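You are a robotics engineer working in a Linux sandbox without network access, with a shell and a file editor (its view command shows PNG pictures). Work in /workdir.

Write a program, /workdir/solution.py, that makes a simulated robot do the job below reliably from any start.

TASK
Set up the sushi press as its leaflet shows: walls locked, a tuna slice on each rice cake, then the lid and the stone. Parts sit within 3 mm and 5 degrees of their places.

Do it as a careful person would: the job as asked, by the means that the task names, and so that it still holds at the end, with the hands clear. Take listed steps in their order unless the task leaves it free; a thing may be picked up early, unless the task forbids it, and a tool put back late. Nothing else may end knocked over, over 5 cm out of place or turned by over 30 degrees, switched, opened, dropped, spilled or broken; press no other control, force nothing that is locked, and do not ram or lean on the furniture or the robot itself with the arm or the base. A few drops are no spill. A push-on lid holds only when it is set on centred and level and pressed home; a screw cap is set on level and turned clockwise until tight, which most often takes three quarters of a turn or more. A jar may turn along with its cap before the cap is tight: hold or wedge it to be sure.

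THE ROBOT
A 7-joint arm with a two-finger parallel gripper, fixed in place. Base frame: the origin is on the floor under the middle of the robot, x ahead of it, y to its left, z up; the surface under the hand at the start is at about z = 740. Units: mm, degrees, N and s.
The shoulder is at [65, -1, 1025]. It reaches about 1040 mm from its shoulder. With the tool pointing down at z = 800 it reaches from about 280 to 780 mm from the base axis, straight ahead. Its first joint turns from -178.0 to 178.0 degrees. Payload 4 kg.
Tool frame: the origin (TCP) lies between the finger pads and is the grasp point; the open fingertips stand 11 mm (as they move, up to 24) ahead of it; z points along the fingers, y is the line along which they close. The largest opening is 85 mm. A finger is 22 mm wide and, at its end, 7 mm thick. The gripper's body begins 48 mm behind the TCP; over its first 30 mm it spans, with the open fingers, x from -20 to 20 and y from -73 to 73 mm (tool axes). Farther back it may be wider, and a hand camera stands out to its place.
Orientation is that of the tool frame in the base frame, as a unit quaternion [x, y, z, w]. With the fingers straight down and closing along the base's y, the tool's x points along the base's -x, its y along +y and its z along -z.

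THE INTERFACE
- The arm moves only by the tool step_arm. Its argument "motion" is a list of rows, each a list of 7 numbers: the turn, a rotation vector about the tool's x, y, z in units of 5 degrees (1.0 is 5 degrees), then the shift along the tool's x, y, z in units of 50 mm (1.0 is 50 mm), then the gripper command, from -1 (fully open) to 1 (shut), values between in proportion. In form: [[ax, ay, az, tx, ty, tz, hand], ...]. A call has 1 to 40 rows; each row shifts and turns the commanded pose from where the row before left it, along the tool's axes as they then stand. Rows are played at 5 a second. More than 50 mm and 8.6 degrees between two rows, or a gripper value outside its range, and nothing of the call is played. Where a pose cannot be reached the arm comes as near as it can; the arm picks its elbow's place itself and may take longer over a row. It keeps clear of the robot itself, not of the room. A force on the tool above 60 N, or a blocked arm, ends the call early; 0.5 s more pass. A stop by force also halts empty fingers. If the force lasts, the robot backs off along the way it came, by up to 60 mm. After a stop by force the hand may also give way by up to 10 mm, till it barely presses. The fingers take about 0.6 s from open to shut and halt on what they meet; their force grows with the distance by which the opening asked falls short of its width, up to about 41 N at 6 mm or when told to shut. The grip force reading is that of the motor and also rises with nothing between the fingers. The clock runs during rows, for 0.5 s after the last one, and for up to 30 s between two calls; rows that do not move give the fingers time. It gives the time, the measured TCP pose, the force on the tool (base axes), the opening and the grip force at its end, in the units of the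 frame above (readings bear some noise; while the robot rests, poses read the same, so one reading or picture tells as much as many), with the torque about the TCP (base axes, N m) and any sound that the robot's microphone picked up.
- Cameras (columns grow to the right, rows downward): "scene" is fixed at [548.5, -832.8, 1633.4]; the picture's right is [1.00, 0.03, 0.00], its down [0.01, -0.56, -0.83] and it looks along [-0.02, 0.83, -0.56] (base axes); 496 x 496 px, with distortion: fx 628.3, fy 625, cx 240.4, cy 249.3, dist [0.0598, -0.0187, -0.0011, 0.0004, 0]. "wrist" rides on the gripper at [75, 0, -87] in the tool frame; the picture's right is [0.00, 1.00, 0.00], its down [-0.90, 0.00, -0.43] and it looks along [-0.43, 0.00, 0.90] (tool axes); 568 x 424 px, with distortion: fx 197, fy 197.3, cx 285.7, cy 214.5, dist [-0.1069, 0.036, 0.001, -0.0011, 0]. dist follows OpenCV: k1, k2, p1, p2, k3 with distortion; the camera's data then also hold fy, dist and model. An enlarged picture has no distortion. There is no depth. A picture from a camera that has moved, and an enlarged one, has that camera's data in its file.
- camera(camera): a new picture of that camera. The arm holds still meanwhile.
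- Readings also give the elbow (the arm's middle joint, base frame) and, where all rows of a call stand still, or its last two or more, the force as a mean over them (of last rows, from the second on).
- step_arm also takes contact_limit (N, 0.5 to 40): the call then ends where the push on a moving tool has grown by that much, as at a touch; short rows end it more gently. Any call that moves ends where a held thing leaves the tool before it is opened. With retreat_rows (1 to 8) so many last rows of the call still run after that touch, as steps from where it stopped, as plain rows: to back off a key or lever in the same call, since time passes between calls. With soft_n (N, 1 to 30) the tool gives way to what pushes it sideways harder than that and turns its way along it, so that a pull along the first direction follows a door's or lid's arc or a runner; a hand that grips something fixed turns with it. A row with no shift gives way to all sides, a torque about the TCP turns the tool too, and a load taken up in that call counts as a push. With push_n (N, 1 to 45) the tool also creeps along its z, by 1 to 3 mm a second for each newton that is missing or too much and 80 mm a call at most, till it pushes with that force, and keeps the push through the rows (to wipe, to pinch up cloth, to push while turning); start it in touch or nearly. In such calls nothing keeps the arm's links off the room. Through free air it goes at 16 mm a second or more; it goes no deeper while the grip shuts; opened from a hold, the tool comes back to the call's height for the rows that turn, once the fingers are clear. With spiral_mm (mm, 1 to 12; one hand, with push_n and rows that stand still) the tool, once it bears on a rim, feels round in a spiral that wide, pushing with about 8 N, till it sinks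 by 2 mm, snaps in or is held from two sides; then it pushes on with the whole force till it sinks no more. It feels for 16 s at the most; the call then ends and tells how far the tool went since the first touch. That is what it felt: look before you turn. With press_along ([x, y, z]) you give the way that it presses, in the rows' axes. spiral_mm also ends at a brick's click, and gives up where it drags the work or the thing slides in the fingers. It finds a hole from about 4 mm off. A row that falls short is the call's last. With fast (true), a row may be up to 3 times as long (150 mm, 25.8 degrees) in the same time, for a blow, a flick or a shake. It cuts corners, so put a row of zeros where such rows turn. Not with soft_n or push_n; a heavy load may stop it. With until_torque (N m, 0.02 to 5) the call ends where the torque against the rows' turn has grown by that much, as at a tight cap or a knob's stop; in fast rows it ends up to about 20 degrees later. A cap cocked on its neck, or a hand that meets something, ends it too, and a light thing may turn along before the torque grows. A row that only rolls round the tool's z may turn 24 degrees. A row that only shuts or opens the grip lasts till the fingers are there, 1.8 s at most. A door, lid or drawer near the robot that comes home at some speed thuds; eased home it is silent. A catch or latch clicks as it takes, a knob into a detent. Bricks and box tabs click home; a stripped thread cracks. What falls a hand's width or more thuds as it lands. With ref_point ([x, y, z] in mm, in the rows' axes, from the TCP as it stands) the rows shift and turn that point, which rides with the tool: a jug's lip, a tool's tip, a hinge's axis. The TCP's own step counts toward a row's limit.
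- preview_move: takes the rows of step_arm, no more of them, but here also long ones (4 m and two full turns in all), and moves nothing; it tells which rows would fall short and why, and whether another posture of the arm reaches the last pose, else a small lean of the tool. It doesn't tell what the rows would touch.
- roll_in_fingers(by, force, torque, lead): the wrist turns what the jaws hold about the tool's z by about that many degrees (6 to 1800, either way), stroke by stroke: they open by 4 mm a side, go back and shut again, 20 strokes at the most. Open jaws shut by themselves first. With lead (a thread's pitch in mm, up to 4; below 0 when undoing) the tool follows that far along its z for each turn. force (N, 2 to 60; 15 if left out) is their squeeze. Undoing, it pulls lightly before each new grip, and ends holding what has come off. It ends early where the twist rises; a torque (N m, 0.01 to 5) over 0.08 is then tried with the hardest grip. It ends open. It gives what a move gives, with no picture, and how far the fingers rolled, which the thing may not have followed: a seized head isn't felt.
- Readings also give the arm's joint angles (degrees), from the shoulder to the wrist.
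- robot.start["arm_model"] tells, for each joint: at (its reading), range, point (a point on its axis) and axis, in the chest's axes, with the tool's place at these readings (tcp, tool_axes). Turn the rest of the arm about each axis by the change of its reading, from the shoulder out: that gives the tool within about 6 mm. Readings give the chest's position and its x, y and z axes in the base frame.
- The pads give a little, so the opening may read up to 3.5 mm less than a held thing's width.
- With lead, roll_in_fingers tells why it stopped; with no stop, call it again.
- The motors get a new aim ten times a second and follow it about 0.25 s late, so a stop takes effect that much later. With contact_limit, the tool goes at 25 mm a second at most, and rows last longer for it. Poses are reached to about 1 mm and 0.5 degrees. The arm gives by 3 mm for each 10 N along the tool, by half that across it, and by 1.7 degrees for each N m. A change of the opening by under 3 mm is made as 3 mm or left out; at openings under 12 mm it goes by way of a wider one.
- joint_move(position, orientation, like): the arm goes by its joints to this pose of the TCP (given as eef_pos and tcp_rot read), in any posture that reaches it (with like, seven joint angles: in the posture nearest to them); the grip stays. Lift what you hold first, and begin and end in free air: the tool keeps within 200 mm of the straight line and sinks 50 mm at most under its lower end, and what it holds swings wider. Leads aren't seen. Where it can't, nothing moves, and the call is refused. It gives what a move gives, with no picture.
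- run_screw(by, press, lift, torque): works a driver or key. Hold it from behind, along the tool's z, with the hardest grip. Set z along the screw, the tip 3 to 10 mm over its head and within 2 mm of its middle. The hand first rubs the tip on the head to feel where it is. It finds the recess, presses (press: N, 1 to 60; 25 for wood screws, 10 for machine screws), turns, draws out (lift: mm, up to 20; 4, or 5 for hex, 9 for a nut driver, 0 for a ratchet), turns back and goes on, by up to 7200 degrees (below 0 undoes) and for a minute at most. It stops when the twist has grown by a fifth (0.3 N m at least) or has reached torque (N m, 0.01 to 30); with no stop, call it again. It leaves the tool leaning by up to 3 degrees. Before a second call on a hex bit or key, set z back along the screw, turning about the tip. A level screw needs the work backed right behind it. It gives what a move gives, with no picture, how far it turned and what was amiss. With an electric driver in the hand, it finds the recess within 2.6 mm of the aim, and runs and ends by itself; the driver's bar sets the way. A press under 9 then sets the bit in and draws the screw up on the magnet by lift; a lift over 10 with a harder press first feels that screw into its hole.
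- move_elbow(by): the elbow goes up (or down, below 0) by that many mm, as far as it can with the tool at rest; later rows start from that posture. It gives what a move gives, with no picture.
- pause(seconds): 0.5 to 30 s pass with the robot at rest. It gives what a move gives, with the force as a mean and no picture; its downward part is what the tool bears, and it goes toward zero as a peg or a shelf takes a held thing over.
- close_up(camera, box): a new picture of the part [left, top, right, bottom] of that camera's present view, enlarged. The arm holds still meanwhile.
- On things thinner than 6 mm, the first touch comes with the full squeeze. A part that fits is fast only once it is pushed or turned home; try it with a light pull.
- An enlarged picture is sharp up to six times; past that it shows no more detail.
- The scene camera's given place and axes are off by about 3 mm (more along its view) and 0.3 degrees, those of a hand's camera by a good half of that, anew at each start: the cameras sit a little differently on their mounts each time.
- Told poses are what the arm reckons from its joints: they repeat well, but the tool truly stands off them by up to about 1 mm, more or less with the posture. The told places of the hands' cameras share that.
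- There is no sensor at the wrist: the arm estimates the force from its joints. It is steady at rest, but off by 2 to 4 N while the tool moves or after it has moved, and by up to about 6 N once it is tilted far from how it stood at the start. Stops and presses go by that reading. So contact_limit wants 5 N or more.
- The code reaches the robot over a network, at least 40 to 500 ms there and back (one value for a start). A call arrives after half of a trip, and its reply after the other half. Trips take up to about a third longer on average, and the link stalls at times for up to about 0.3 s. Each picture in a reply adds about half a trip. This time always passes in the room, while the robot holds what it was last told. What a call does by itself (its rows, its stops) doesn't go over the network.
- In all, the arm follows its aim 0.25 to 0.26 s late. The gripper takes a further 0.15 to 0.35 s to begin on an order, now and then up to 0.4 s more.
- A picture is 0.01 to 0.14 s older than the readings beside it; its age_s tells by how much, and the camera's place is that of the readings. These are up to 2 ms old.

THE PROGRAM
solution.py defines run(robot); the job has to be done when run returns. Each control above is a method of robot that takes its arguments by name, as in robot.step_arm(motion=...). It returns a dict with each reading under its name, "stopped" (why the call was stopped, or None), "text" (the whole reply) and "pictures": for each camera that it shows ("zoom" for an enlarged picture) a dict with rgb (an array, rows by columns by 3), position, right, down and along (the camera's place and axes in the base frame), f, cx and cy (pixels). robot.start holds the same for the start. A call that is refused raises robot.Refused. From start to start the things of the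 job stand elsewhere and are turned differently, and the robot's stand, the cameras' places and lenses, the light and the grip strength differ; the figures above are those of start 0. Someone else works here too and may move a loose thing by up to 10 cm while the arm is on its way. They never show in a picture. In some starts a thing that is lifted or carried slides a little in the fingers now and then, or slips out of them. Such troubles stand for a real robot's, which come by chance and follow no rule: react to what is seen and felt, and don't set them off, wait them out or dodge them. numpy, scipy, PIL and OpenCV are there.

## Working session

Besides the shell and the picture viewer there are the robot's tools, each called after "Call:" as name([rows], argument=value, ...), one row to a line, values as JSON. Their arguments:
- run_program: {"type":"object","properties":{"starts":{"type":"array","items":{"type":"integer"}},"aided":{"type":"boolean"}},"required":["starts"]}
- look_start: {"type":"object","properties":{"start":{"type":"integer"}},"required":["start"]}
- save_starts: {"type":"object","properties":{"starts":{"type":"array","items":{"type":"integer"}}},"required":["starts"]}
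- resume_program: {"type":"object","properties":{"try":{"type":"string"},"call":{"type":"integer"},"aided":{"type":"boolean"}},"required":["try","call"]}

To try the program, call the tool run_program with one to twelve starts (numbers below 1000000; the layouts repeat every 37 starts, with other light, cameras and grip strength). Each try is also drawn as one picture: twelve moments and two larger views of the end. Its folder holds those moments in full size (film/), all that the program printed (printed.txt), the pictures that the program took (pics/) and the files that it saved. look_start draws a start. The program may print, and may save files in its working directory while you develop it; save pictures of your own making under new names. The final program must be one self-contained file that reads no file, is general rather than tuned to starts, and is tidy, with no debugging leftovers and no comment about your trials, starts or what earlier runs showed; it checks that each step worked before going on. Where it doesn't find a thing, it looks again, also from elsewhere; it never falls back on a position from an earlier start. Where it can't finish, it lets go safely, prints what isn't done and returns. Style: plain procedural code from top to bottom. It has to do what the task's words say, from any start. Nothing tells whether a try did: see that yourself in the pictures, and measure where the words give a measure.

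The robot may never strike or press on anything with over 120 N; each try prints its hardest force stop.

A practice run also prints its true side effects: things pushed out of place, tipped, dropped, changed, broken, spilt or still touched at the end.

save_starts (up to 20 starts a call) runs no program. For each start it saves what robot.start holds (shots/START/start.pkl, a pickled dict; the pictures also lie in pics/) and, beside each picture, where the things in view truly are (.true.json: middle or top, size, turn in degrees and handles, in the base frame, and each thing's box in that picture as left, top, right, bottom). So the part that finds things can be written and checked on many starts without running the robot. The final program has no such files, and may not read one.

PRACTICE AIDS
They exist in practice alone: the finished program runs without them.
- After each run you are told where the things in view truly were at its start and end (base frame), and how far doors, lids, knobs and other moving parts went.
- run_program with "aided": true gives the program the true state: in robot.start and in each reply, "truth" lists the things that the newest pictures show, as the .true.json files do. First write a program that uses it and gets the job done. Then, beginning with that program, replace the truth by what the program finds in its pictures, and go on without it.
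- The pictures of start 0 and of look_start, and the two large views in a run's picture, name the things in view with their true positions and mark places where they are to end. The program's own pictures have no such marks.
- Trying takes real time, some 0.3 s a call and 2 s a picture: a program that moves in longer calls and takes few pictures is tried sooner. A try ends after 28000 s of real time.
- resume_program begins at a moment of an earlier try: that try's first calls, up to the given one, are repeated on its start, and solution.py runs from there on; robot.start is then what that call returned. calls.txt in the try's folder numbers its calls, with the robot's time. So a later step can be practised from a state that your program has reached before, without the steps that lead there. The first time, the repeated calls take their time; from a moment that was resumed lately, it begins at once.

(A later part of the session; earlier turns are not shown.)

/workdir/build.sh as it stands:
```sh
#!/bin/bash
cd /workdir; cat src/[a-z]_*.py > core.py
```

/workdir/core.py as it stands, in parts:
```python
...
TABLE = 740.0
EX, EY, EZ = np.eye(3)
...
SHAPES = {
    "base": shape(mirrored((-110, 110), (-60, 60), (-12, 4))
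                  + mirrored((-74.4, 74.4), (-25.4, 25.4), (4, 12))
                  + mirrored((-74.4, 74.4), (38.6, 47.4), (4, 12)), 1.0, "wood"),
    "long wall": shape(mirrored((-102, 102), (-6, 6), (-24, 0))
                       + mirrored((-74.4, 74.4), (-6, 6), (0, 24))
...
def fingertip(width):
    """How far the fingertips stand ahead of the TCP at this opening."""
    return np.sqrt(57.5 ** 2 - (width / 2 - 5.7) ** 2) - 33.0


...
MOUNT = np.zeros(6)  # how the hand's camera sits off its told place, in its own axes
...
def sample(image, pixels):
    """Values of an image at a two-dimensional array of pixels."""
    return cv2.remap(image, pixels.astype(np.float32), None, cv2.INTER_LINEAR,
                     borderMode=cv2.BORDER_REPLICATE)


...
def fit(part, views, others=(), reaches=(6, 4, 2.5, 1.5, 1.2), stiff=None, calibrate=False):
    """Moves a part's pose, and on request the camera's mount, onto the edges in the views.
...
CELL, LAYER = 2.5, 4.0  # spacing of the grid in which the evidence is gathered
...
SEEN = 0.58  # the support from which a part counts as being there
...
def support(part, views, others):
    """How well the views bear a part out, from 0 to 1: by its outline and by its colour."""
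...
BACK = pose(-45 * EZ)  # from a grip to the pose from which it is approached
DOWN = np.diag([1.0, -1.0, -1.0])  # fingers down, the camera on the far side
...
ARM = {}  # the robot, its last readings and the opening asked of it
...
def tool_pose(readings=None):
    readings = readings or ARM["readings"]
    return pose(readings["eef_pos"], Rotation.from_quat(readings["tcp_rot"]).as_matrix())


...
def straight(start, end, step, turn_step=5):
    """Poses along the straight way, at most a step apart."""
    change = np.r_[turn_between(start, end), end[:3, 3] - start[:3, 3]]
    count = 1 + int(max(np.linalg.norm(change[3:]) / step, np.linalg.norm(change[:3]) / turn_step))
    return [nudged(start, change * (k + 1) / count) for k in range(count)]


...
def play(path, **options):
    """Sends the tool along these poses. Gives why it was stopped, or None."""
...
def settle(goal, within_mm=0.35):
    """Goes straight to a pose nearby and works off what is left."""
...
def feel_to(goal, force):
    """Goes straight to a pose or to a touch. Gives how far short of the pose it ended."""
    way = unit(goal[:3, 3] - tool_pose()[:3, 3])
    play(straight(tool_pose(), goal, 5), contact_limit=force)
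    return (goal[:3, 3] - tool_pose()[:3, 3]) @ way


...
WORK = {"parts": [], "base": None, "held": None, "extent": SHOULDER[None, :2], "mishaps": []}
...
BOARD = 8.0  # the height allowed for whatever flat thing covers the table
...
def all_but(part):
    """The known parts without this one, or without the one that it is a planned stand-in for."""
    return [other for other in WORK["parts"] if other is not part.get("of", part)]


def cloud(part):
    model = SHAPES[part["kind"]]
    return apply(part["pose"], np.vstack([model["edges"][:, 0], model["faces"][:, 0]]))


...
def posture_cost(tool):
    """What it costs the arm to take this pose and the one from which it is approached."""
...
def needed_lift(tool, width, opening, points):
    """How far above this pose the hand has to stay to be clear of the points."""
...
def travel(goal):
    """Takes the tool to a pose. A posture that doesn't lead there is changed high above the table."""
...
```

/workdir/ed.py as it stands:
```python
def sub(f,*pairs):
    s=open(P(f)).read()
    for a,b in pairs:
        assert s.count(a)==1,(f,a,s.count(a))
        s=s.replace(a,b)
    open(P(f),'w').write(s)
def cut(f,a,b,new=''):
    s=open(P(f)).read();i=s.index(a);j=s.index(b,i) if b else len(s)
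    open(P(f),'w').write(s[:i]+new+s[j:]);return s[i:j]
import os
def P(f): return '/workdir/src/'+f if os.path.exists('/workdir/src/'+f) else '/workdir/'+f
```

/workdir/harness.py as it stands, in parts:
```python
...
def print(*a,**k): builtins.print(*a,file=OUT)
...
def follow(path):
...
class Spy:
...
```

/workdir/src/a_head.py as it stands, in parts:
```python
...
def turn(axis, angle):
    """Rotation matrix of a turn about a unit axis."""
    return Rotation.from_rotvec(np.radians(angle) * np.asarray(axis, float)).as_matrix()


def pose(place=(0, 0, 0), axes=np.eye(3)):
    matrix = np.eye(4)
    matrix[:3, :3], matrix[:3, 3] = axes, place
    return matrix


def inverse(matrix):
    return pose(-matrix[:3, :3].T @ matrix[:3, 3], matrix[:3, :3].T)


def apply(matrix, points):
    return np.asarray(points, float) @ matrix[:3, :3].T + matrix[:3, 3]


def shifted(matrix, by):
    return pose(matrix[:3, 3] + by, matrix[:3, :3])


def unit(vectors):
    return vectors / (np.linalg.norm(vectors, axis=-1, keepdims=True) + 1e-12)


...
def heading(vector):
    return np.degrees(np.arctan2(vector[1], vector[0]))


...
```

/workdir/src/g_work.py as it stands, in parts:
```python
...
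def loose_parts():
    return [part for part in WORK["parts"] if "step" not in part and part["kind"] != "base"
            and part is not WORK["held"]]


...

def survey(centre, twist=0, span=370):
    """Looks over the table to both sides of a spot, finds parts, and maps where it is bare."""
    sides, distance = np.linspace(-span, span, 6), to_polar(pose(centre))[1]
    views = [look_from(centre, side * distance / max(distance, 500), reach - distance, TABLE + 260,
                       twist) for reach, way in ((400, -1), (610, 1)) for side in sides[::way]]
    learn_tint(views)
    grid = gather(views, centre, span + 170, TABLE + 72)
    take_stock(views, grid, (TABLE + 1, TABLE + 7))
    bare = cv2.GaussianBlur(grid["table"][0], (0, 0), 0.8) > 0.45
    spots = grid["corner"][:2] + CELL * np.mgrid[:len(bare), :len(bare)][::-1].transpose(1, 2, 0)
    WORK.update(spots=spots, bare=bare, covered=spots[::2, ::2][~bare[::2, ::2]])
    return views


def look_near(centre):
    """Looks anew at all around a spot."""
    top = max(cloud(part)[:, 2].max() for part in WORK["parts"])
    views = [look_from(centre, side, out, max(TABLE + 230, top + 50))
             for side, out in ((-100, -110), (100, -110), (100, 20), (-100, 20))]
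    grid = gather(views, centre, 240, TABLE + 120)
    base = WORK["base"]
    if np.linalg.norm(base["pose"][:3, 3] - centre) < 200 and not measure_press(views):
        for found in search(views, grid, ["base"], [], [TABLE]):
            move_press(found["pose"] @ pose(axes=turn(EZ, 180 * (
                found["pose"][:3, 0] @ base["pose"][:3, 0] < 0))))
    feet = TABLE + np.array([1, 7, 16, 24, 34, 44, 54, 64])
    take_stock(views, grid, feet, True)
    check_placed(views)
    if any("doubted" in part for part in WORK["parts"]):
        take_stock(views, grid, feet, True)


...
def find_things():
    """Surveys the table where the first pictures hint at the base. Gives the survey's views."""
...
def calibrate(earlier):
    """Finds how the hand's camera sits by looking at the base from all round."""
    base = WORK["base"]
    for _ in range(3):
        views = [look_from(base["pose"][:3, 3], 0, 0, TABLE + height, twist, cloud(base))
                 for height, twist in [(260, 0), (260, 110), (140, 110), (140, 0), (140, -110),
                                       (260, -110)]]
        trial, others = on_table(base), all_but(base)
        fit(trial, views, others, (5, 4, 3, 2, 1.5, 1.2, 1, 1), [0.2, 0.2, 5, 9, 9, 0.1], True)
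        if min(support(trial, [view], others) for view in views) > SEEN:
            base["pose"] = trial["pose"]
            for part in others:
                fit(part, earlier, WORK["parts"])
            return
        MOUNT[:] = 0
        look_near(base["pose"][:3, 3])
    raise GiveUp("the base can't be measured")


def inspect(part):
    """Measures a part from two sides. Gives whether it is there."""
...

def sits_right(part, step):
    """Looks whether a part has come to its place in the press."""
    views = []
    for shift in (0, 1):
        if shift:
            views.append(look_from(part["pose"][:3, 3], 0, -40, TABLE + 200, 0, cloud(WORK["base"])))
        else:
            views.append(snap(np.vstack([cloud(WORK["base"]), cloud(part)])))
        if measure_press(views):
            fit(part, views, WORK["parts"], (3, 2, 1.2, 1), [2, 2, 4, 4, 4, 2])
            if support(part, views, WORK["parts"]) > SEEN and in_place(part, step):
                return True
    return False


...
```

```bash
cd /workdir && export OMP_NUM_THREADS=1 && python3 - <<'E'
from ed import *
sub('g_work.py',
('''(5, 4, 3, 2, 1.5, 1.2, 1, 1), [0.2, 0.2, 5, 9, 9, 0.1], True)
        if min(support(trial, [view], others) for view in views) > SEEN:
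            base["pose"] = trial["pose"]
            for part in others:
                fit(part, earlier, WORK["parts"])
''','''np.geomspace(20, 0.9, 15), [0.2, 0.2, 5, 9, 9, 0.1], True)
        if sorted(support(trial, [view], others) for view in views)[1] > SEEN:
            for part in others:
                part["pose"] = shifted(part["pose"], (trial["pose"] - base["pose"])[:3, 3])
                fit(part, earlier, WORK["parts"])
            base["pose"] = trial["pose"]
'''),
('''    bare = cv2.GaussianBlur(grid["table"][0], (0, 0), 0.8) > 0.45
    spots = grid["corner"][:2] + CELL * np.mgrid[:len(bare), :len(bare)][::-1].transpose(1, 2, 0)
    WORK.update(spots=spots, bare=bare, covered=spots[::2, ::2][~bare[::2, ::2]])
    return views
''','''    cells = np.indices(grid["table"][0].shape)[::-1].transpose(1, 2, 0)
    WORK.update(spots=grid["corner"][:2] + CELL * cells, bare=False)
    note_bare(grid, 0.45)
    return views
'''),
('''def survey(centre''','''def note_bare(grid, least):
    """Adds what shows the table's colour so plainly to the map of the bare table."""
    table = np.pad(cv2.GaussianBlur(grid["table"][0], (0, 0), 0.8), 1)
    WORK["bare"] |= sample(table, (WORK["spots"] - grid["corner"][:2]) / CELL + 1) > least
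    WORK["covered"] = WORK["spots"][::2, ::2][~WORK["bare"][::2, ::2]]


def survey(centre'''),
('''    base = WORK["base"]
    if np.linalg.norm(base["pose"][:3, 3] - centre) < 200''','''    note_bare(grid, 0.7)
    base = WORK["base"]
    if np.linalg.norm(base["pose"][:3, 3] - centre) < 200'''),
('''def sits_right(part, step):''','''def way_out(part):
    """The shortest shift that takes a lying part clear of all others without crossing any."""
    own, half = cloud(part), SHAPES[part["kind"]]["half"]
    points = np.vstack([cloud(other) for other in all_but(part)]
                       + [np.c_[WORK["covered"], np.full(len(WORK["covered"]), TABLE + BOARD - 1)]])
    points = points[(points[:, 2] > own[:, 2].min() + 2.5)
                    & (np.linalg.norm(points - part["pose"][:3, 3], axis=1) < 260)]
    points = points[(abs(apply(inverse(part["pose"]), points)) - half).max(1) > 0.5]
    options, lengths = [], np.arange(0, 125, 5)
    for way in (turn(EZ, yaw)[:, 0] for yaw in np.arange(0, 360, 15) + heading(part["pose"][:, 0])):
        gaps = np.array([(abs(apply(inverse(part["pose"]), points - length * way)) - half).max(1)
                         .min(initial=99) for length in lengths])
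        free = np.minimum.accumulate(gaps) > min(gaps[0], 1) - 1.5
        options += [(min(gap, 18) - gaps[0] - length / 30, length * way)
                    for gap, length in zip(gaps[free], lengths[free])]
    gain, shift = max(options, key=lambda option: option[0])
    return shift if gain > 2 else None


def drag(part, shift):
    """Sets the fingertips on a lying part and draws it along. Gives whether the arm reaches it."""
    faces = SHAPES[part["kind"]]["faces"]
    top = apply(part["pose"], faces[faces[:, 1] @ part["pose"][2, :3] > 0.7, 0]).mean(0)
    tools = [pose(top + fingertip(26) * EZ, turn(EZ, heading(part["pose"][:, 0]) + yaw) @ DOWN)
             for yaw in (90, -90, 0, 180)]
    others = np.vstack([cloud(other) for other in all_but(part)])
    costs = [posture_cost(tool) + 2 * (k > 1) + needed_lift(tool, 26, 26, others) ** 2
             for k, tool in enumerate(tools)]
    if min(costs) > 25:
        return False
    tool, ARM["opening"] = tools[np.argmin(costs)], 26.0
    travel(tool @ BACK)
    settle(shifted(tool, 12 * EZ), 1)
    feel_to(shifted(tool, -8 * EZ), 6)
    play(straight(tool_pose(), shifted(tool_pose(), shift), 4), push_n=10)
    follow(straight(tool_pose(), shifted(tool_pose(), 45 * EZ), 12))
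    return True


def sits_right(part, step):'''))
E
./build.sh; cat > solution.py <<'E'
import sys; sys.path.insert(0,'/workdir')
import harness as H, core as C, numpy as np
def run(robot):
    robot=H.Spy(robot);C.ARM.update(robot=robot, readings=robot.start, opening=85.0)
    C.calibrate(C.find_things())
    print('mount',C.MOUNT.round(1))
    for k,way in enumerate([-1,1]):
        p=min((p for p in C.loose_parts() if 'wall' in p['kind']),key=lambda p:abs(p['pose'][2,2]))
        C.inspect(p);a=p['pose'][:3,3].copy();s=C.way_out(p)
        print(p['kind'],a.round(),'way out',s is not None and s.round())
        if s is None: s=C.unit(p['pose'][:3,2]*[1,1,0])*20*way
        print(C.drag(p,s),s.round(),C.ARM['readings']['wrist_force'])
        p['pose']=C.shifted(p['pose'],s);p['doubted']=True;C.look_near(a)
        p=min((p for p in C.loose_parts() if 'wall' in p['kind']),key=lambda p:abs(p['pose'][2,2]))
        print('moved',(p['pose'][:3,3]-a).round(1))
E
```

```text
(no output)
```

Call:
run_program(starts=[7,23])

```text
start 7: the program ran to its end; ended at 159 s after 115 calls; force stops 0; side effects: none; picture: runs/030_start7/film.png
truly, at the start (base frame, mm): press base middle [462.0, -147.0, 752.0], turned -160.0 degrees; long press wall middle [567.0, 142.0, 772.0], turned -91.0 degrees; short press wall middle [315.0, 215.0, 746.0], turned 87.0 degrees; long press wall middle [522.0, 143.0, 772.0], turned -91.0 degrees; short press wall middle [476.0, 84.0, 772.0], turned -91.0 degrees; rice cake middle [373.0, -365.0, 754.0], turned -80.0 degrees; tuna slice middle [387.0, -444.0, 749.0], turned -80.0 degrees; rice cake middle [443.0, -352.0, 754.0], turned -80.0 degrees; tuna slice middle [458.0, -431.0, 749.0], turned -80.0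 degrees; rice cake middle [514.0, -339.0, 754.0], turned -80.0 degrees; tuna slice middle [528.0, -418.0, 749.0], turned -80.0 degrees; press lid middle [398.0, 182.0, 765.0], turned -91.0 degrees; press stone middle [360.0, 22.0, 769.0], turned 130.0 degrees; draining board middle [467.0, 144.0, 747.0], turned -91.0 degrees; box leaflet middle [842.0, 40.0, 873.0], turned -90.0 degrees; grinder nut middle [478.0, 460.0, 893.0], turned -90.0 degrees
truly, at the end (base frame, mm): press base middle [462.0, -147.0, 752.0], turned -160.0 degrees; long press wall middle [577.0, 129.0, 772.0], turned -95.0 degrees; short press wall middle [314.0, 216.0, 746.0], turned 87.0 degrees; long press wall middle [532.0, 133.0, 772.0], turned -95.0 degrees; short press wall middle [482.0, 77.0, 772.0], turned -95.0 degrees; rice cake middle [373.0, -365.0, 754.0], turned -80.0 degrees; tuna slice middle [387.0, -444.0, 749.0], turned -80.0 degrees; rice cake middle [443.0, -352.0, 754.0], turned -80.0 degrees; tuna slice middle [458.0, -431.0, 749.0], turned -80.0 degrees; rice cake middle [514.0, -339.0, 754.0], turned -80.0 degrees; tuna slice middle [528.0, -418.0, 749.0], turned -80.0 degrees; press lid middle [410.0, 179.0, 765.0], turned -95.0 degrees; press stone middle [363.0, 22.0, 769.0], turned 127.0 degrees; draining board middle [477.0, 137.0, 747.0], turned -95.0 degrees; grinder barrel middle [478.0, 460.0, 806.0], turned -90.0 degrees; grinder foot middle [478.0, 460.0, 817.0], turned -90.0 degrees
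mount [ 0.   0.1  0.   1.  -0.7  0.3]
short wall [315. 215. 747.] way out False
True [20. -1. -0.] [-0.2, 0.6, -0.8]
moved [18.   1.1 -0.1]
short wall [333. 215. 747.] way out False
True [-20.   1.  -0.] [-0.8, -0.8, -0.7]
moved [-19.2   1.4   0.2]

start 23: the program ran to its end; ended at 113 s after 111 calls; force stops 0; side effects: none; picture: runs/030_start23/film.png
truly, at the start (base frame, mm): press base middle [624.0, 277.0, 752.0], turned 180.0 degrees; long press wall middle [528.0, 582.0, 746.0], turned -46.0 degrees; short press wall middle [360.0, 521.0, 772.0], turned -42.0 degrees; long press wall middle [435.0, 514.0, 772.0], turned -42.0 degrees; short press wall middle [450.0, 441.0, 772.0], turned -42.0 degrees; rice cake middle [674.0, 35.0, 754.0], turned -43.0 degrees; tuna slice middle [733.0, -20.0, 749.0], turned -43.0 degrees; rice cake middle [723.0, 88.0, 754.0], turned -43.0 degrees; tuna slice middle [782.0, 33.0, 749.0], turned -43.0 degrees; rice cake middle [772.0, 140.0, 754.0], turned -43.0 degrees; tuna slice middle [831.0, 86.0, 749.0], turned -43.0 degrees; press lid middle [257.0, 471.0, 765.0], turned 77.0 degrees; press stone middle [409.0, 332.0, 770.0], turned -64.0 degrees; draining board middle [398.0, 473.0, 747.0], turned -42.0 degrees; grinder nut middle [190.0, 699.0, 893.0], turned -45.0 degrees
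truly, at the end (base frame, mm): press base middle [624.0, 277.0, 752.0], turned 180.0 degrees; long press wall middle [532.0, 587.0, 746.0], turned -46.0 degrees; short press wall middle [360.0, 521.0, 772.0], turned -42.0 degrees; long press wall middle [435.0, 514.0, 772.0], turned -42.0 degrees; short press wall middle [450.0, 441.0, 772.0], turned -42.0 degrees; rice cake middle [674.0, 35.0, 754.0], turned -43.0 degrees; tuna slice middle [733.0, -20.0, 749.0], turned -43.0 degrees; rice cake middle [723.0, 88.0, 754.0], turned -43.0 degrees; tuna slice middle [782.0, 33.0, 749.0], turned -43.0 degrees; rice cake middle [772.0, 140.0, 754.0], turned -43.0 degrees; tuna slice middle [831.0, 86.0, 749.0], turned -43.0 degrees; press lid middle [257.0, 471.0, 765.0], turned 77.0 degrees; press stone middle [409.0, 332.0, 770.0], turned -64.0 degrees; draining board middle [398.0, 473.0, 747.0], turned -42.0 degrees; box leaflet middle [744.0, 659.0, 873.0], turned -45.0 degrees; grinder nut middle [190.0, 699.0, 893.0], turned -45.0 degrees
mount [-0.1 -0.1 -0.1  1.7  2.2  0. ]
long wall [528. 582. 746.] way out False
True [-14. -14.  -0.] [-0.4, -1.1, -1.7]
moved [-11.7 -10.5   1.2]
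long wall [516. 572. 747.] way out False
True [14. 14.  0.] [0.1, -0.5, -1.1]
moved [15.7 15.9 -0.1]
```

```bash
cd /workdir && wc -l src/*.py && cat src/g_work.py
```

```text
   71 src/a_head.py
   83 src/b_shapes.py
  193 src/c_fit.py
  225 src/d_find.py
  206 src/e_arm.py
  270 src/f_plan.py
  545 src/g_work.py
 1593 total

# ---------------------------------------------------------------- looking

STEPS = [(kind, pose(place, turn(EZ, yaw))) for kind, yaw, places in [
    ("long wall", 0, [(0, 32, 28), (0, -32, 28)]),
    ("short wall", 90, [(81, 0, 28), (-81, 0, 28)]),
    ("rice cake", 0, [(0, 0, 22), (50.5, 0, 22), (-50.5, 0, 22)]),
    ("tuna slice", 0, [(0, 0, 37.5), (50.3, 0, 37.5), (-50.3, 0, 37.5)]),
    ("lid", 0, [(0, 0, 60)]),
    ("stone", 0, [(0, 0, 81.5)])] for place in places]  # the leaflet's steps, in the base's frame


def look_from(centre, side, out, height, twist=0, points=None):
    """A picture from above a spot beside the centre and farther out than it."""
    bearing, distance = to_polar(pose(centre))[:2]
    travel(from_polar([bearing + np.degrees(side / max(distance, 350)),
                       np.clip(distance + out, 280, 690), height, 0, 0, twist]))
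    return snap(points)


def loose_parts():
    return [part for part in WORK["parts"] if "step" not in part and part["kind"] != "base"
            and part is not WORK["held"]]


def on_table(base):
    """A copy of the base, set level and at the height that it must have."""
    place = levelled(base["pose"])
    return dict(base, pose=shifted(place, (TABLE + 12 - place[2, 3]) * EZ))


def places_for(step):
    kind, place = STEPS[step]
    return [WORK["base"]["pose"] @ place @ pose(axes=turn(EZ, yaw))
            for yaw in range(0, 360, 90 if kind in FOOD else 180)]


def in_place(part, step, slack=1.0):
    """Whether a part, as measured, is where this step wants it."""
    goals = places_for(step)
    return (part["kind"] == STEPS[step][0]
            and np.linalg.norm(part["pose"][:3, 3] - goals[0][:3, 3]) < 2.7 * slack
            and min(np.linalg.norm(turn_between(part["pose"], goal)) for goal in goals) < 4.5 * slack)


def open_steps():
    return sorted(set(range(len(STEPS))) - {part.get("step") for part in WORK["parts"]})


def missing():
    wanted = ["base"] + [kind for kind, _ in STEPS]
    for part in WORK["parts"]:
        wanted.remove(part["kind"])
    return wanted


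def check_placed(views):
    """Takes for loose again what was put in place, is uncovered, and now shows elsewhere."""
    for part in [part for part in WORK["parts"] if "step" in part]:
        faces, others, trial = SHAPES[part["kind"]]["faces"], all_but(part), dict(part)
        top = apply(part["pose"], faces[faces[:, 1, 2] > 0.5, 0] + 0.4 * EZ)
        if np.mean([in_sight(view, part, others, top) for view in views]) > 0.4:
            fit(trial, views, others, (4, 3, 2, 1.2, 1), [2, 2, 5, 5, 5, 2])
            rating = support(trial, views, others)
            if rating < 0.4 or (rating > 0.75 and not in_place(trial, part["step"], 1.15)):
                print("The", part["kind"], "has left its place")
                part["doubted"] = part.pop("step")


def take_stock(views, grid, feet, fallen=False):
    """Forgets the loose parts that aren't where they were, and searches for all that are missing."""
    likely = [(part["kind"], part["pose"]) for part in WORK["parts"] if "doubted" in part]
    WORK["parts"] = [part for part in WORK["parts"] if "doubted" not in part]
    for part in loose_parts():
        if sum(in_picture(view, project(view, part["pose"][:3, 3])[0], 40) for view in views) >= 2:
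            trial, others = dict(part), all_but(part)
            fit(trial, views, others, (3, 2, 1.5), [3] * 6)
            if support(trial, views, others) < SEEN:
                WORK["parts"] = others
    if WORK["base"]:
        likely += [(STEPS[step][0], places_for(step)[0]) for step in open_steps()[:1]]
        likely += [(kind, WORK["base"]["pose"] @ pose((x, 0, foot + SHAPES[kind]["half"][2])))
                   for kind in FOOD for foot in (12, 32) for x in range(-50, 51, 10)]
    WORK["parts"] += search(views, grid, missing(), WORK["parts"], feet, likely, fallen)
    if WORK["parts"]:
        hull = ConvexHull(np.vstack([WORK["extent"]] + [cloud(part)[:, :2] for part in WORK["parts"]]))
        WORK.update(extent=hull.points[hull.vertices], fence=hull.equations)


def note_bare(grid, least):
    """Adds what shows the table's colour so plainly to the map of the bare table."""
    table = np.pad(cv2.GaussianBlur(grid["table"][0], (0, 0), 0.8), 1)
    WORK["bare"] |= sample(table, (WORK["spots"] - grid["corner"][:2]) / CELL + 1) > least
    WORK["covered"] = WORK["spots"][::2, ::2][~WORK["bare"][::2, ::2]]


def survey(centre, twist=0, span=370):
    """Looks over the table to both sides of a spot, finds parts, and maps where it is bare."""
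    sides, distance = np.linspace(-span, span, 6), to_polar(pose(centre))[1]
    views = [look_from(centre, side * distance / max(distance, 500), reach - distance, TABLE + 260,
                       twist) for reach, way in ((400, -1), (610, 1)) for side in sides[::way]]
    learn_tint(views)
    grid = gather(views, centre, span + 170, TABLE + 72)
    take_stock(views, grid, (TABLE + 1, TABLE + 7))
    cells = np.indices(grid["table"][0].shape)[::-1].transpose(1, 2, 0)
    WORK.update(spots=grid["corner"][:2] + CELL * cells, bare=False)
    note_bare(grid, 0.45)
    return views


def look_near(centre):
    """Looks anew at all around a spot."""
    top = max(cloud(part)[:, 2].max() for part in WORK["parts"])
    views = [look_from(centre, side, out, max(TABLE + 230, top + 50))
             for side, out in ((-100, -110), (100, -110), (100, 20), (-100, 20))]
    grid = gather(views, centre, 240, TABLE + 120)
    note_bare(grid, 0.7)
    base = WORK["base"]
    if np.linalg.norm(base["pose"][:3, 3] - centre) < 200 and not measure_press(views):
        for found in search(views, grid, ["base"], [], [TABLE]):
            move_press(found["pose"] @ pose(axes=turn(EZ, 180 * (
                found["pose"][:3, 0] @ base["pose"][:3, 0] < 0))))
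    feet = TABLE + np.array([1, 7, 16, 24, 34, 44, 54, 64])
    take_stock(views, grid, feet, True)
    check_placed(views)
    if any("doubted" in part for part in WORK["parts"]):
        take_stock(views, grid, feet, True)


def look_again(centre):
    """Looks round a spot and then, while a part is missing, at the press and all over the table."""
    look_near(centre)
    if missing():
        look_near(WORK["base"]["pose"][:3, 3])
    for twist, span in ((0, 370), (50, 480)):
        if missing():
            survey(WORK["base"]["pose"][:3, 3], twist, span)


def move_press(place):
    """Notes a new pose of the base, which takes along what has been put on it."""
    for part in WORK["parts"]:
        if "step" in part:
            part["pose"] = place @ inverse(WORK["base"]["pose"]) @ part["pose"]
    WORK["base"]["pose"] = place


def measure_press(views):
    """Fits the base to new views. Gives whether it is still about where it was."""
    base, others = on_table(WORK["base"]), all_but(WORK["base"])
    fit(base, views, others, (5, 3, 1.5, 1, 0.8), [0.1, 0.1, 3, 5, 5, 0.5])
    if support(base, views, others) < SEEN:
        return False
    move_press(base["pose"])
    return True


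def find_things():
    """Surveys the table where the first pictures hint at the base. Gives the survey's views."""
    robot = ARM["robot"]
    pictures = robot.start["pictures"]
    for swing in (25, -50, -25, 0):
        hints = []
        for view in (make_view(pictures["scene"]),
                     make_view(pictures["wrist"], tool_pose(), ARM["readings"]["gripper_width"])):
            learn_tint([view])
            hints += search([view], gather([view], SHOULDER + 300 * EX, 750, TABLE + 28),
                            ["base"], [], [TABLE])
        if hints:
            centre = max(hints, key=lambda hint: hint["support"] * hint["score"])["pose"][:3, 3]
            views = survey(centre)
            for base in [part for part in WORK["parts"] if part["kind"] == "base"]:
                WORK["base"] = base
                if np.linalg.norm(base["pose"][:3, 3] - centre) > 100 or missing():
                    views += survey(base["pose"][:3, 3], 30)
                return views
        travel(from_polar([to_polar(tool_pose())[0] + swing, 450, TABLE + 330, 0, 0, 0]))
        pictures = {name: robot.camera(camera=name)["pictures"][name] for name in ("scene", "wrist")}
    raise GiveUp("the base isn't to be seen")


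def calibrate(earlier):
    """Finds how the hand's camera sits by looking at the base from all round."""
    base = WORK["base"]
    for _ in range(3):
        views = [look_from(base["pose"][:3, 3], 0, 0, TABLE + height, twist, cloud(base))
                 for height, twist in [(260, 0), (260, 110), (140, 110), (140, 0), (140, -110),
                                       (260, -110)]]
        trial, others = on_table(base), all_but(base)
        fit(trial, views, others, np.geomspace(20, 0.9, 15), [0.2, 0.2, 5, 9, 9, 0.1], True)
        if sorted(support(trial, [view], others) for view in views)[1] > SEEN:
            for part in others:
                part["pose"] = shifted(part["pose"], (trial["pose"] - base["pose"])[:3, 3])
                fit(part, earlier, WORK["parts"])
            base["pose"] = trial["pose"]
            return
        MOUNT[:] = 0
        look_near(base["pose"][:3, 3])
    raise GiveUp("the base can't be measured")


def inspect(part):
    """Measures a part from two sides. Gives whether it is there."""
    centre, axes = part["pose"][:3, 3], part["pose"][:3, :3]
    across = axes[:, 1] if abs(axes[2, 1]) < 0.7 else axes[:, 2]
    out, side = (turn(EZ, -heading(centre - SHOULDER)) @ unit(across * [1, 1, 0]))[:2] * 85
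    if side * wrapped(heading(tool_pose()[:3, 3] - SHOULDER) - heading(centre - SHOULDER)) < 0:
        out, side = -out, -side
    height = max(TABLE + 190, cloud(part)[:, 2].max() + 70)
    views = [look_from(centre, way * side, way * out - 45, height, 0, cloud(part)) for way in (1, -1)]
    others, trials = all_but(part), []
    for flip, roll in itertools.product((0, 180) if "wood" in SHAPES[part["kind"]]["colour"] else (0,),
                                        (None, 0, -6, 6)):
        place = part["pose"] @ pose(axes=turn(EX, flip + (roll or 0)))
        trial = {"kind": part["kind"], "pose": levelled(place) if roll is None else place}
        turns = 0.1 + 9 * abs(trial["pose"][2, :3]) if roll is None else [15] * 3
        fit(trial, views, others, (4, 3, 2, 1.2, 1), [*turns, 15, 15, 15])
        likely = 0.03 * trial["pose"][2, 2] + (roll is None) * (0.1 if part["kind"] in FOOD else 0.03)
        trials.append((support(trial, views, others) + likely, trial["pose"]))
    part["pose"] = max(trials, key=lambda trial: trial[0])[1]
    return support(part, views, others) > SEEN


# ---------------------------------------------------------------- handling

SINKS = {"long wall": 8, "short wall": 48, "rice cake": 40, "tuna slice": 20, "lid": 9,
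         "stone": 18}  # how deep each part goes in between others
# How far the fingers go into soft food, stage by stage: a few newtons, too little for a dent.
SQUEEZE = {"rice cake": (-1.6, 2.6), "tuna slice": (1.45,)}


def close_on(kind, width, more):
    """Grips a part: wood and stone firmly, food lightly, by so much more than at the first try."""
    if kind not in FOOD:
        if abs(set_opening(0) + 1 - width) > 3.2:
            raise Setback("the fingers didn't close on the " + kind)
        return
    for _ in range(4):
        for depth in SQUEEZE[kind]:
            set_opening(width - depth - more)
        forces = [ARM["readings"]["finger_force"]]
        for _ in range(3):
            ARM["readings"] = ARM["robot"].pause(seconds=0.5)
            forces.append(ARM["readings"]["finger_force"])
        if np.mean(forces[1:]) < 0.6:
            more += 0.7
        elif max(forces) < 7 and -2.8 < ARM["readings"]["gripper_width"] - ARM["opening"] < 1.15:
            return
        set_opening(width + 8)
    raise Setback("the fingers didn't close on the " + kind)


def pick(part, move, more):
    """Takes hold of a part, after a last look from just above it."""
    ARM["opening"] = move["opening"]
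    travel(part["pose"] @ move["grip"] @ BACK)
    view = snap(cloud(part))
    level = abs(part["pose"][2, :3])
    fit(part, [view], WORK["parts"], (3, 2, 1.2, 1), [*(0.3 + 3 * level), *(4 - 3.5 * level)])
    if support(part, [view], WORK["parts"]) < SEEN:
        raise Setback("the " + part["kind"] + " isn't where it was")
    tool = part["pose"] @ move["grip"]
    settle(tool @ BACK, 0.7)
    if feel_to(tool, 6) > 2.5:
        follow(straight(tool_pose(), tool @ BACK, 15))
        raise Setback("the fingers met something beside the " + part["kind"])
    close_on(part["kind"], move["width"], more)
    missed = inverse(tool) @ tool_pose()
    part["grip"], part["from"] = move["grip"] @ pose(missed[:3, 3] * [1, 0, 1]), part["pose"]
    WORK["held"] = part


def measure_grip(view):
    """Fits the held part to a view, as it may have slid. Gives whether it is borne out."""
    part, others, trials = WORK["held"], all_but(WORK["held"]), []
    closing = abs(part["grip"][:3, 1])
    squash = closing * (1 - view["width"] / 2 / (closing @ SHAPES[part["kind"]]["half"]))
    turns = [3.5] * 3 if part["kind"] in FOOD else 0.5 + 3 * closing
    for swing in (0, -8, 8, -18, 18):
        for slide in (0, 4, 8, 12):
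            slid = pose(slide * EZ, turn(EY, swing)) @ inverse(part["grip"])
            trial = {"kind": part["kind"], "pose": view["tool"] @ slid,
                     "squash": squash * (part["kind"] in FOOD)}
            fit(trial, [view], others, (4, 2.5, 1.5, 1, 0.8), [*turns, *(3 - 2.5 * closing)])
            trials.append((support(trial, [view], others) - 0.1 * bool(swing) - 0.004 * slide,
                           trial["pose"]))
        score, place = max(trials, key=lambda trial: trial[0])
        if score > 0.8:
            break
    if score > SEEN:
        part.update(pose=place, grip=inverse(place) @ view["tool"])
    return score > SEEN


def still_held():
    """Looks whether the held part is in the fingers."""
    part = WORK["held"]
    part["pose"] = tool_pose() @ inverse(part["grip"])
    return ARM["readings"]["gripper_width"] > 5 and measure_grip(snap(cloud(part)))


def let_go(opening):
    set_opening(opening)
    WORK["held"] = None
    follow(straight(tool_pose(), tool_pose() @ pose(-50 * EZ), 13))


def put(move):
    """Takes the held part to the move's goal, aiming by a picture from just above it."""
    part, base = WORK["held"], WORK["base"]
    kind, in_press, local = part["kind"], move["in_press"], inverse(base["pose"]) @ move["goal"]
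    entry = max(0, SINKS[kind] - move["lift"]) if in_press else 0
    rise, last = (entry + 15) * EZ, np.inf
    for _ in range(4):
        goal = base["pose"] @ local if in_press else move["goal"]
        above = shifted(goal, rise) @ part["grip"]
        if np.linalg.norm(above[:2, 3] - tool_pose()[:2, 3]) > 8:
            travel(above)
        settle(above, 1.5)
        part["pose"] = tool_pose() @ inverse(part["grip"])
        view = snap(np.vstack([cloud(part), cloud(base)]) if in_press else cloud(part))
        if not measure_grip(view):
            raise Setback("the " + kind + " doesn't show in the fingers")
        if in_press and not measure_press([view]):
            look_near(base["pose"][:3, 3])
            continue
        goal = base["pose"] @ local if in_press else move["goal"]
        tool = goal @ part["grip"]
        change = inverse(above) @ shifted(tool, rise)
        if np.linalg.norm(change[:3, 3]) > 4 or np.linalg.norm(turn_between(above, tool)) > 2.5:
            continue
        gently = kind in FOOD or (in_press and "wall" not in kind)
        # Food for an end of the press enters nearer to the middle and then goes up to the wall.
        inward = -0.05 * local[0, 3] * base["pose"][:3, 0] * (in_press and kind in FOOD)
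        settle(shifted(tool, inward + (entry + (4 if gently else 8)) * EZ))
        depth = -1.6 if gently else 14
        short = feel_to(shifted(tool, inward - depth * EZ), 6 if gently else 7) - max(depth, 0)
        # A wall's height in the fingers is hard to see: two like touches are taken for the floor.
        if short < 2 + gently or (short < 14 and not gently and (abs(short - last) < 2 or not in_press)):
            if in_press and kind in FOOD:
                settle(shifted(tool, (tool_pose()[2, 3] - tool[2, 3]) * EZ), 0.5)
            part["pose"] = shifted(goal, -move["lift"] * EZ)
            let_go(move["release"])
            return
        last = short
    raise Setback("the " + kind + " doesn't go into its place")


def carry(move):
    """Lifts the held part and puts it down. A light grip may feel empty: then the camera decides."""
    for tries_left in (3, 2, 1, 0):
        try:
            follow(straight(tool_pose(), shifted(tool_pose(), 16 * EZ), 8))
            return put(move)
        except Slip:
            if not (tries_left and still_held()):
                raise


def set_aside(lost=False):
    """Lays the held part on the bare table as it hangs; only opens if it has been lost."""
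    part = WORK["held"]
    if still_held() or (ARM["readings"]["gripper_width"] > 5 and not lost):
        places = next(spare_places(part, all_round([levelled(part["pose"])[:3, :3]])), [part["from"]])
        tool = min((place @ part["grip"] for place in places),
                   key=lambda tool: (posture_cost(tool), abs(to_polar(tool)[5])))
        travel(shifted(tool, 25 * EZ))
        feel_to(shifted(tool, (1 if part["kind"] in FOOD else -5) * EZ), 6)
        part["pose"] = tool_pose() @ inverse(part["grip"])
    let_go(ARM["readings"]["gripper_width"] + 14)


def nudge(part):
    """Shoves food along the press to the nearest free place with shut fingers, and pats it down."""
    frame, half = WORK["base"]["pose"], SHAPES[part["kind"]]["half"]
    points = apply(inverse(frame), cloud(part))
    x, _, z = min((STEPS[step][1][:3, 3] for step in open_steps() if STEPS[step][0] == part["kind"]),
                  key=lambda place: abs(place[0] - points[:, 0].mean()))
    way, low = np.sign(x - 0.9 * points[:, 0].mean()), points[:, 2].min() + 3
    axes = min((turn(EZ, yaw) @ DOWN for yaw in (0, 180)),
               key=lambda axes: posture_cost(frame @ pose((x, 0, 50), axes)))
    behind, home, on_top = (frame @ pose((along, 0, height + fingertip(0)), axes) for along, height in (
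        (way * ((way * points[:, 0]).min() - 14), low), (x - way * (half[0] + 10.5), low),
        (x - 9 * way, z + half[2] + 0.5)))
    others = np.vstack([cloud(other) for other in all_but(part)])
    lift = max(needed_lift(tool, 0, 0, others) for tool in (behind, home)) * EZ
    ARM["opening"] = 0.0
    for stroke in ([shifted(behind, lift), shifted(home, lift)], [on_top]):
        travel(shifted(stroke[0], 45 * EZ))
        settle(shifted(stroke[0], 45 * EZ))
        for goal in stroke:
            feel_to(goal, 5)
        follow(straight(tool_pose(), shifted(tool_pose(), 45 * EZ - 2 * way * frame[:3, 0]), 12))


def way_out(part):
    """The shortest shift that takes a lying part clear of all others without crossing any."""
    own, half = cloud(part), SHAPES[part["kind"]]["half"]
    points = np.vstack([cloud(other) for other in all_but(part)]
                       + [np.c_[WORK["covered"], np.full(len(WORK["covered"]), TABLE + BOARD - 1)]])
    points = points[(points[:, 2] > own[:, 2].min() + 2.5)
                    & (np.linalg.norm(points - part["pose"][:3, 3], axis=1) < 260)]
    points = points[(abs(apply(inverse(part["pose"]), points)) - half).max(1) > 0.5]
    options, lengths = [], np.arange(0, 125, 5)
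    for way in (turn(EZ, yaw)[:, 0] for yaw in np.arange(0, 360, 15) + heading(part["pose"][:, 0])):
        gaps = np.array([(abs(apply(inverse(part["pose"]), points - length * way)) - half).max(1)
                         .min(initial=99) for length in lengths])
        free = np.minimum.accumulate(gaps) > min(gaps[0], 1) - 1.5
        options += [(min(gap, 18) - gaps[0] - length / 30, length * way)
                    for gap, length in zip(gaps[free], lengths[free])]
    gain, shift = max(options, key=lambda option: option[0])
    return shift if gain > 2 else None


def drag(part, shift):
    """Sets the fingertips on a lying part and draws it along. Gives whether the arm reaches it."""
    faces = SHAPES[part["kind"]]["faces"]
    top = apply(part["pose"], faces[faces[:, 1] @ part["pose"][2, :3] > 0.7, 0]).mean(0)
    tools = [pose(top + fingertip(26) * EZ, turn(EZ, heading(part["pose"][:, 0]) + yaw) @ DOWN)
             for yaw in (90, -90, 0, 180)]
    others = np.vstack([cloud(other) for other in all_but(part)])
    costs = [posture_cost(tool) + 2 * (k > 1) + needed_lift(tool, 26, 26, others) ** 2
             for k, tool in enumerate(tools)]
    if min(costs) > 25:
        return False
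    tool, ARM["opening"] = tools[np.argmin(costs)], 26.0
    travel(tool @ BACK)
    settle(shifted(tool, 12 * EZ), 1)
    feel_to(shifted(tool, -8 * EZ), 6)
    play(straight(tool_pose(), shifted(tool_pose(), shift), 4), push_n=10)
    follow(straight(tool_pose(), shifted(tool_pose(), 45 * EZ), 12))
    return True


def sits_right(part, step):
    """Looks whether a part has come to its place in the press."""
    views = []
    for shift in (0, 1):
        if shift:
            views.append(look_from(part["pose"][:3, 3], 0, -40, TABLE + 200, 0, cloud(WORK["base"])))
        else:
            views.append(snap(np.vstack([cloud(WORK["base"]), cloud(part)])))
        if measure_press(views):
            fit(part, views, WORK["parts"], (3, 2, 1.2, 1), [2, 2, 4, 4, 4, 2])
            if support(part, views, WORK["parts"]) > SEEN and in_place(part, step):
                return True
    return False


def astray():
    """The loose parts that lie on the press or in it."""
    back = inverse(WORK["base"]["pose"])
    return [part for part in loose_parts()
            if (abs(apply(back, cloud(part))[:, :2]) < [104, 52]).all(1).any()]


def next_part(step):
    """The topmost part that is astray on the press, or else the handiest one for this step."""
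    kind, goal = STEPS[step][0], places_for(step)[0][:3, 3]
    if all(part["kind"] != kind for part in loose_parts()):
        look_again(goal)
    loose = [part for part in loose_parts() if part["kind"] == kind]
    if not loose:
        raise GiveUp("no loose " + kind + " is to be seen")
    if astray():
        return max(astray(), key=lambda part: part["pose"][2, 3])
    return min(loose, key=lambda part: np.linalg.norm(part["pose"][:3, 3] - goal)
               - 15 * part["pose"][2, 3] * (kind in FOOD)
               - 200 * max(part["pose"][2, 2], 2 * abs(part["pose"][2, 0])))


def neighbours(part):
    """The loose parts that may keep a finger from this one, the nearest first."""
    gaps = [(KDTree(cloud(part)).query(cloud(other))[0].min(), other)
            for other in loose_parts() if other is not part]
    return [other for gap, other in sorted(gaps, key=lambda entry: entry[0]) if gap < 24]


def choose_move(part, step):
    """A part and its move: this part or, if it is hemmed in, a neighbour that makes room for it."""
    options = []
    for other in [part] + neighbours(part):
        if other is part or inspect(other):
            due = other["kind"] == STEPS[step][0] and len(astray()) < 2
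            move = plan(other, places_for(step) if due else [])
            if move and move["opening"] - move["width"] > 7:
                return other, move
            options += [(other, move)] * bool(move)
    if options:
        return options[0]
    if part["kind"] in FOOD and any(part is other for other in astray()):
        nudge(part)
    raise Setback("there is no way to take the " + part["kind"])


def do_step():
    """Brings the next part to its place in the press, by as many moves and tries as that takes."""
    part, trouble, more, WORK["mishaps"] = None, None, 0, []
    for _ in range(20):
        try:
            if WORK["held"]:
                set_aside(lost=isinstance(trouble, Slip))
                more = min(more + 0.4, 1.2)
            if trouble and part:
                part["doubted"] = True
                look_again(part["pose"][:3, 3])
            step, part, trouble = open_steps()[0], None, None
            part = next_part(step)
            if not inspect(part):
                raise Setback("the " + part["kind"] + " isn't where it was")
            for other in open_steps():
                if in_place(part, other):
                    part["step"] = other
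                    return
            part, move = choose_move(part, step)
            pick(part, move, more)
            carry(move)
            if move["in_press"]:
                if not sits_right(part, step):
                    raise Setback("the " + part["kind"] + " doesn't sit right")
                part["step"] = step
                return
        except Setback as reason:
            print("Trying again:", reason)
            trouble = reason
            if not isinstance(reason, Slip):
                WORK["mishaps"].append(tool_pose())
    raise GiveUp("the " + STEPS[open_steps()[0]][0] + " can't be brought to its place")


def run(robot):
    ARM.update(robot=robot, readings=robot.start, opening=85.0)
    try:
        calibrate(find_things())
        for _ in range(2 * len(STEPS)):
            if open_steps():
                do_step()
    except (GiveUp, Setback, robot.Refused) as reason:
        print("Stopped:", reason)
    if open_steps():
        print("Not done:", ", ".join(STEPS[step][0] for step in open_steps()))
    if WORK["held"]:
        set_aside()
    here = to_polar(tool_pose())
    travel(from_polar([here[0], 420, TABLE + 260, 0, 0, 0]))
```

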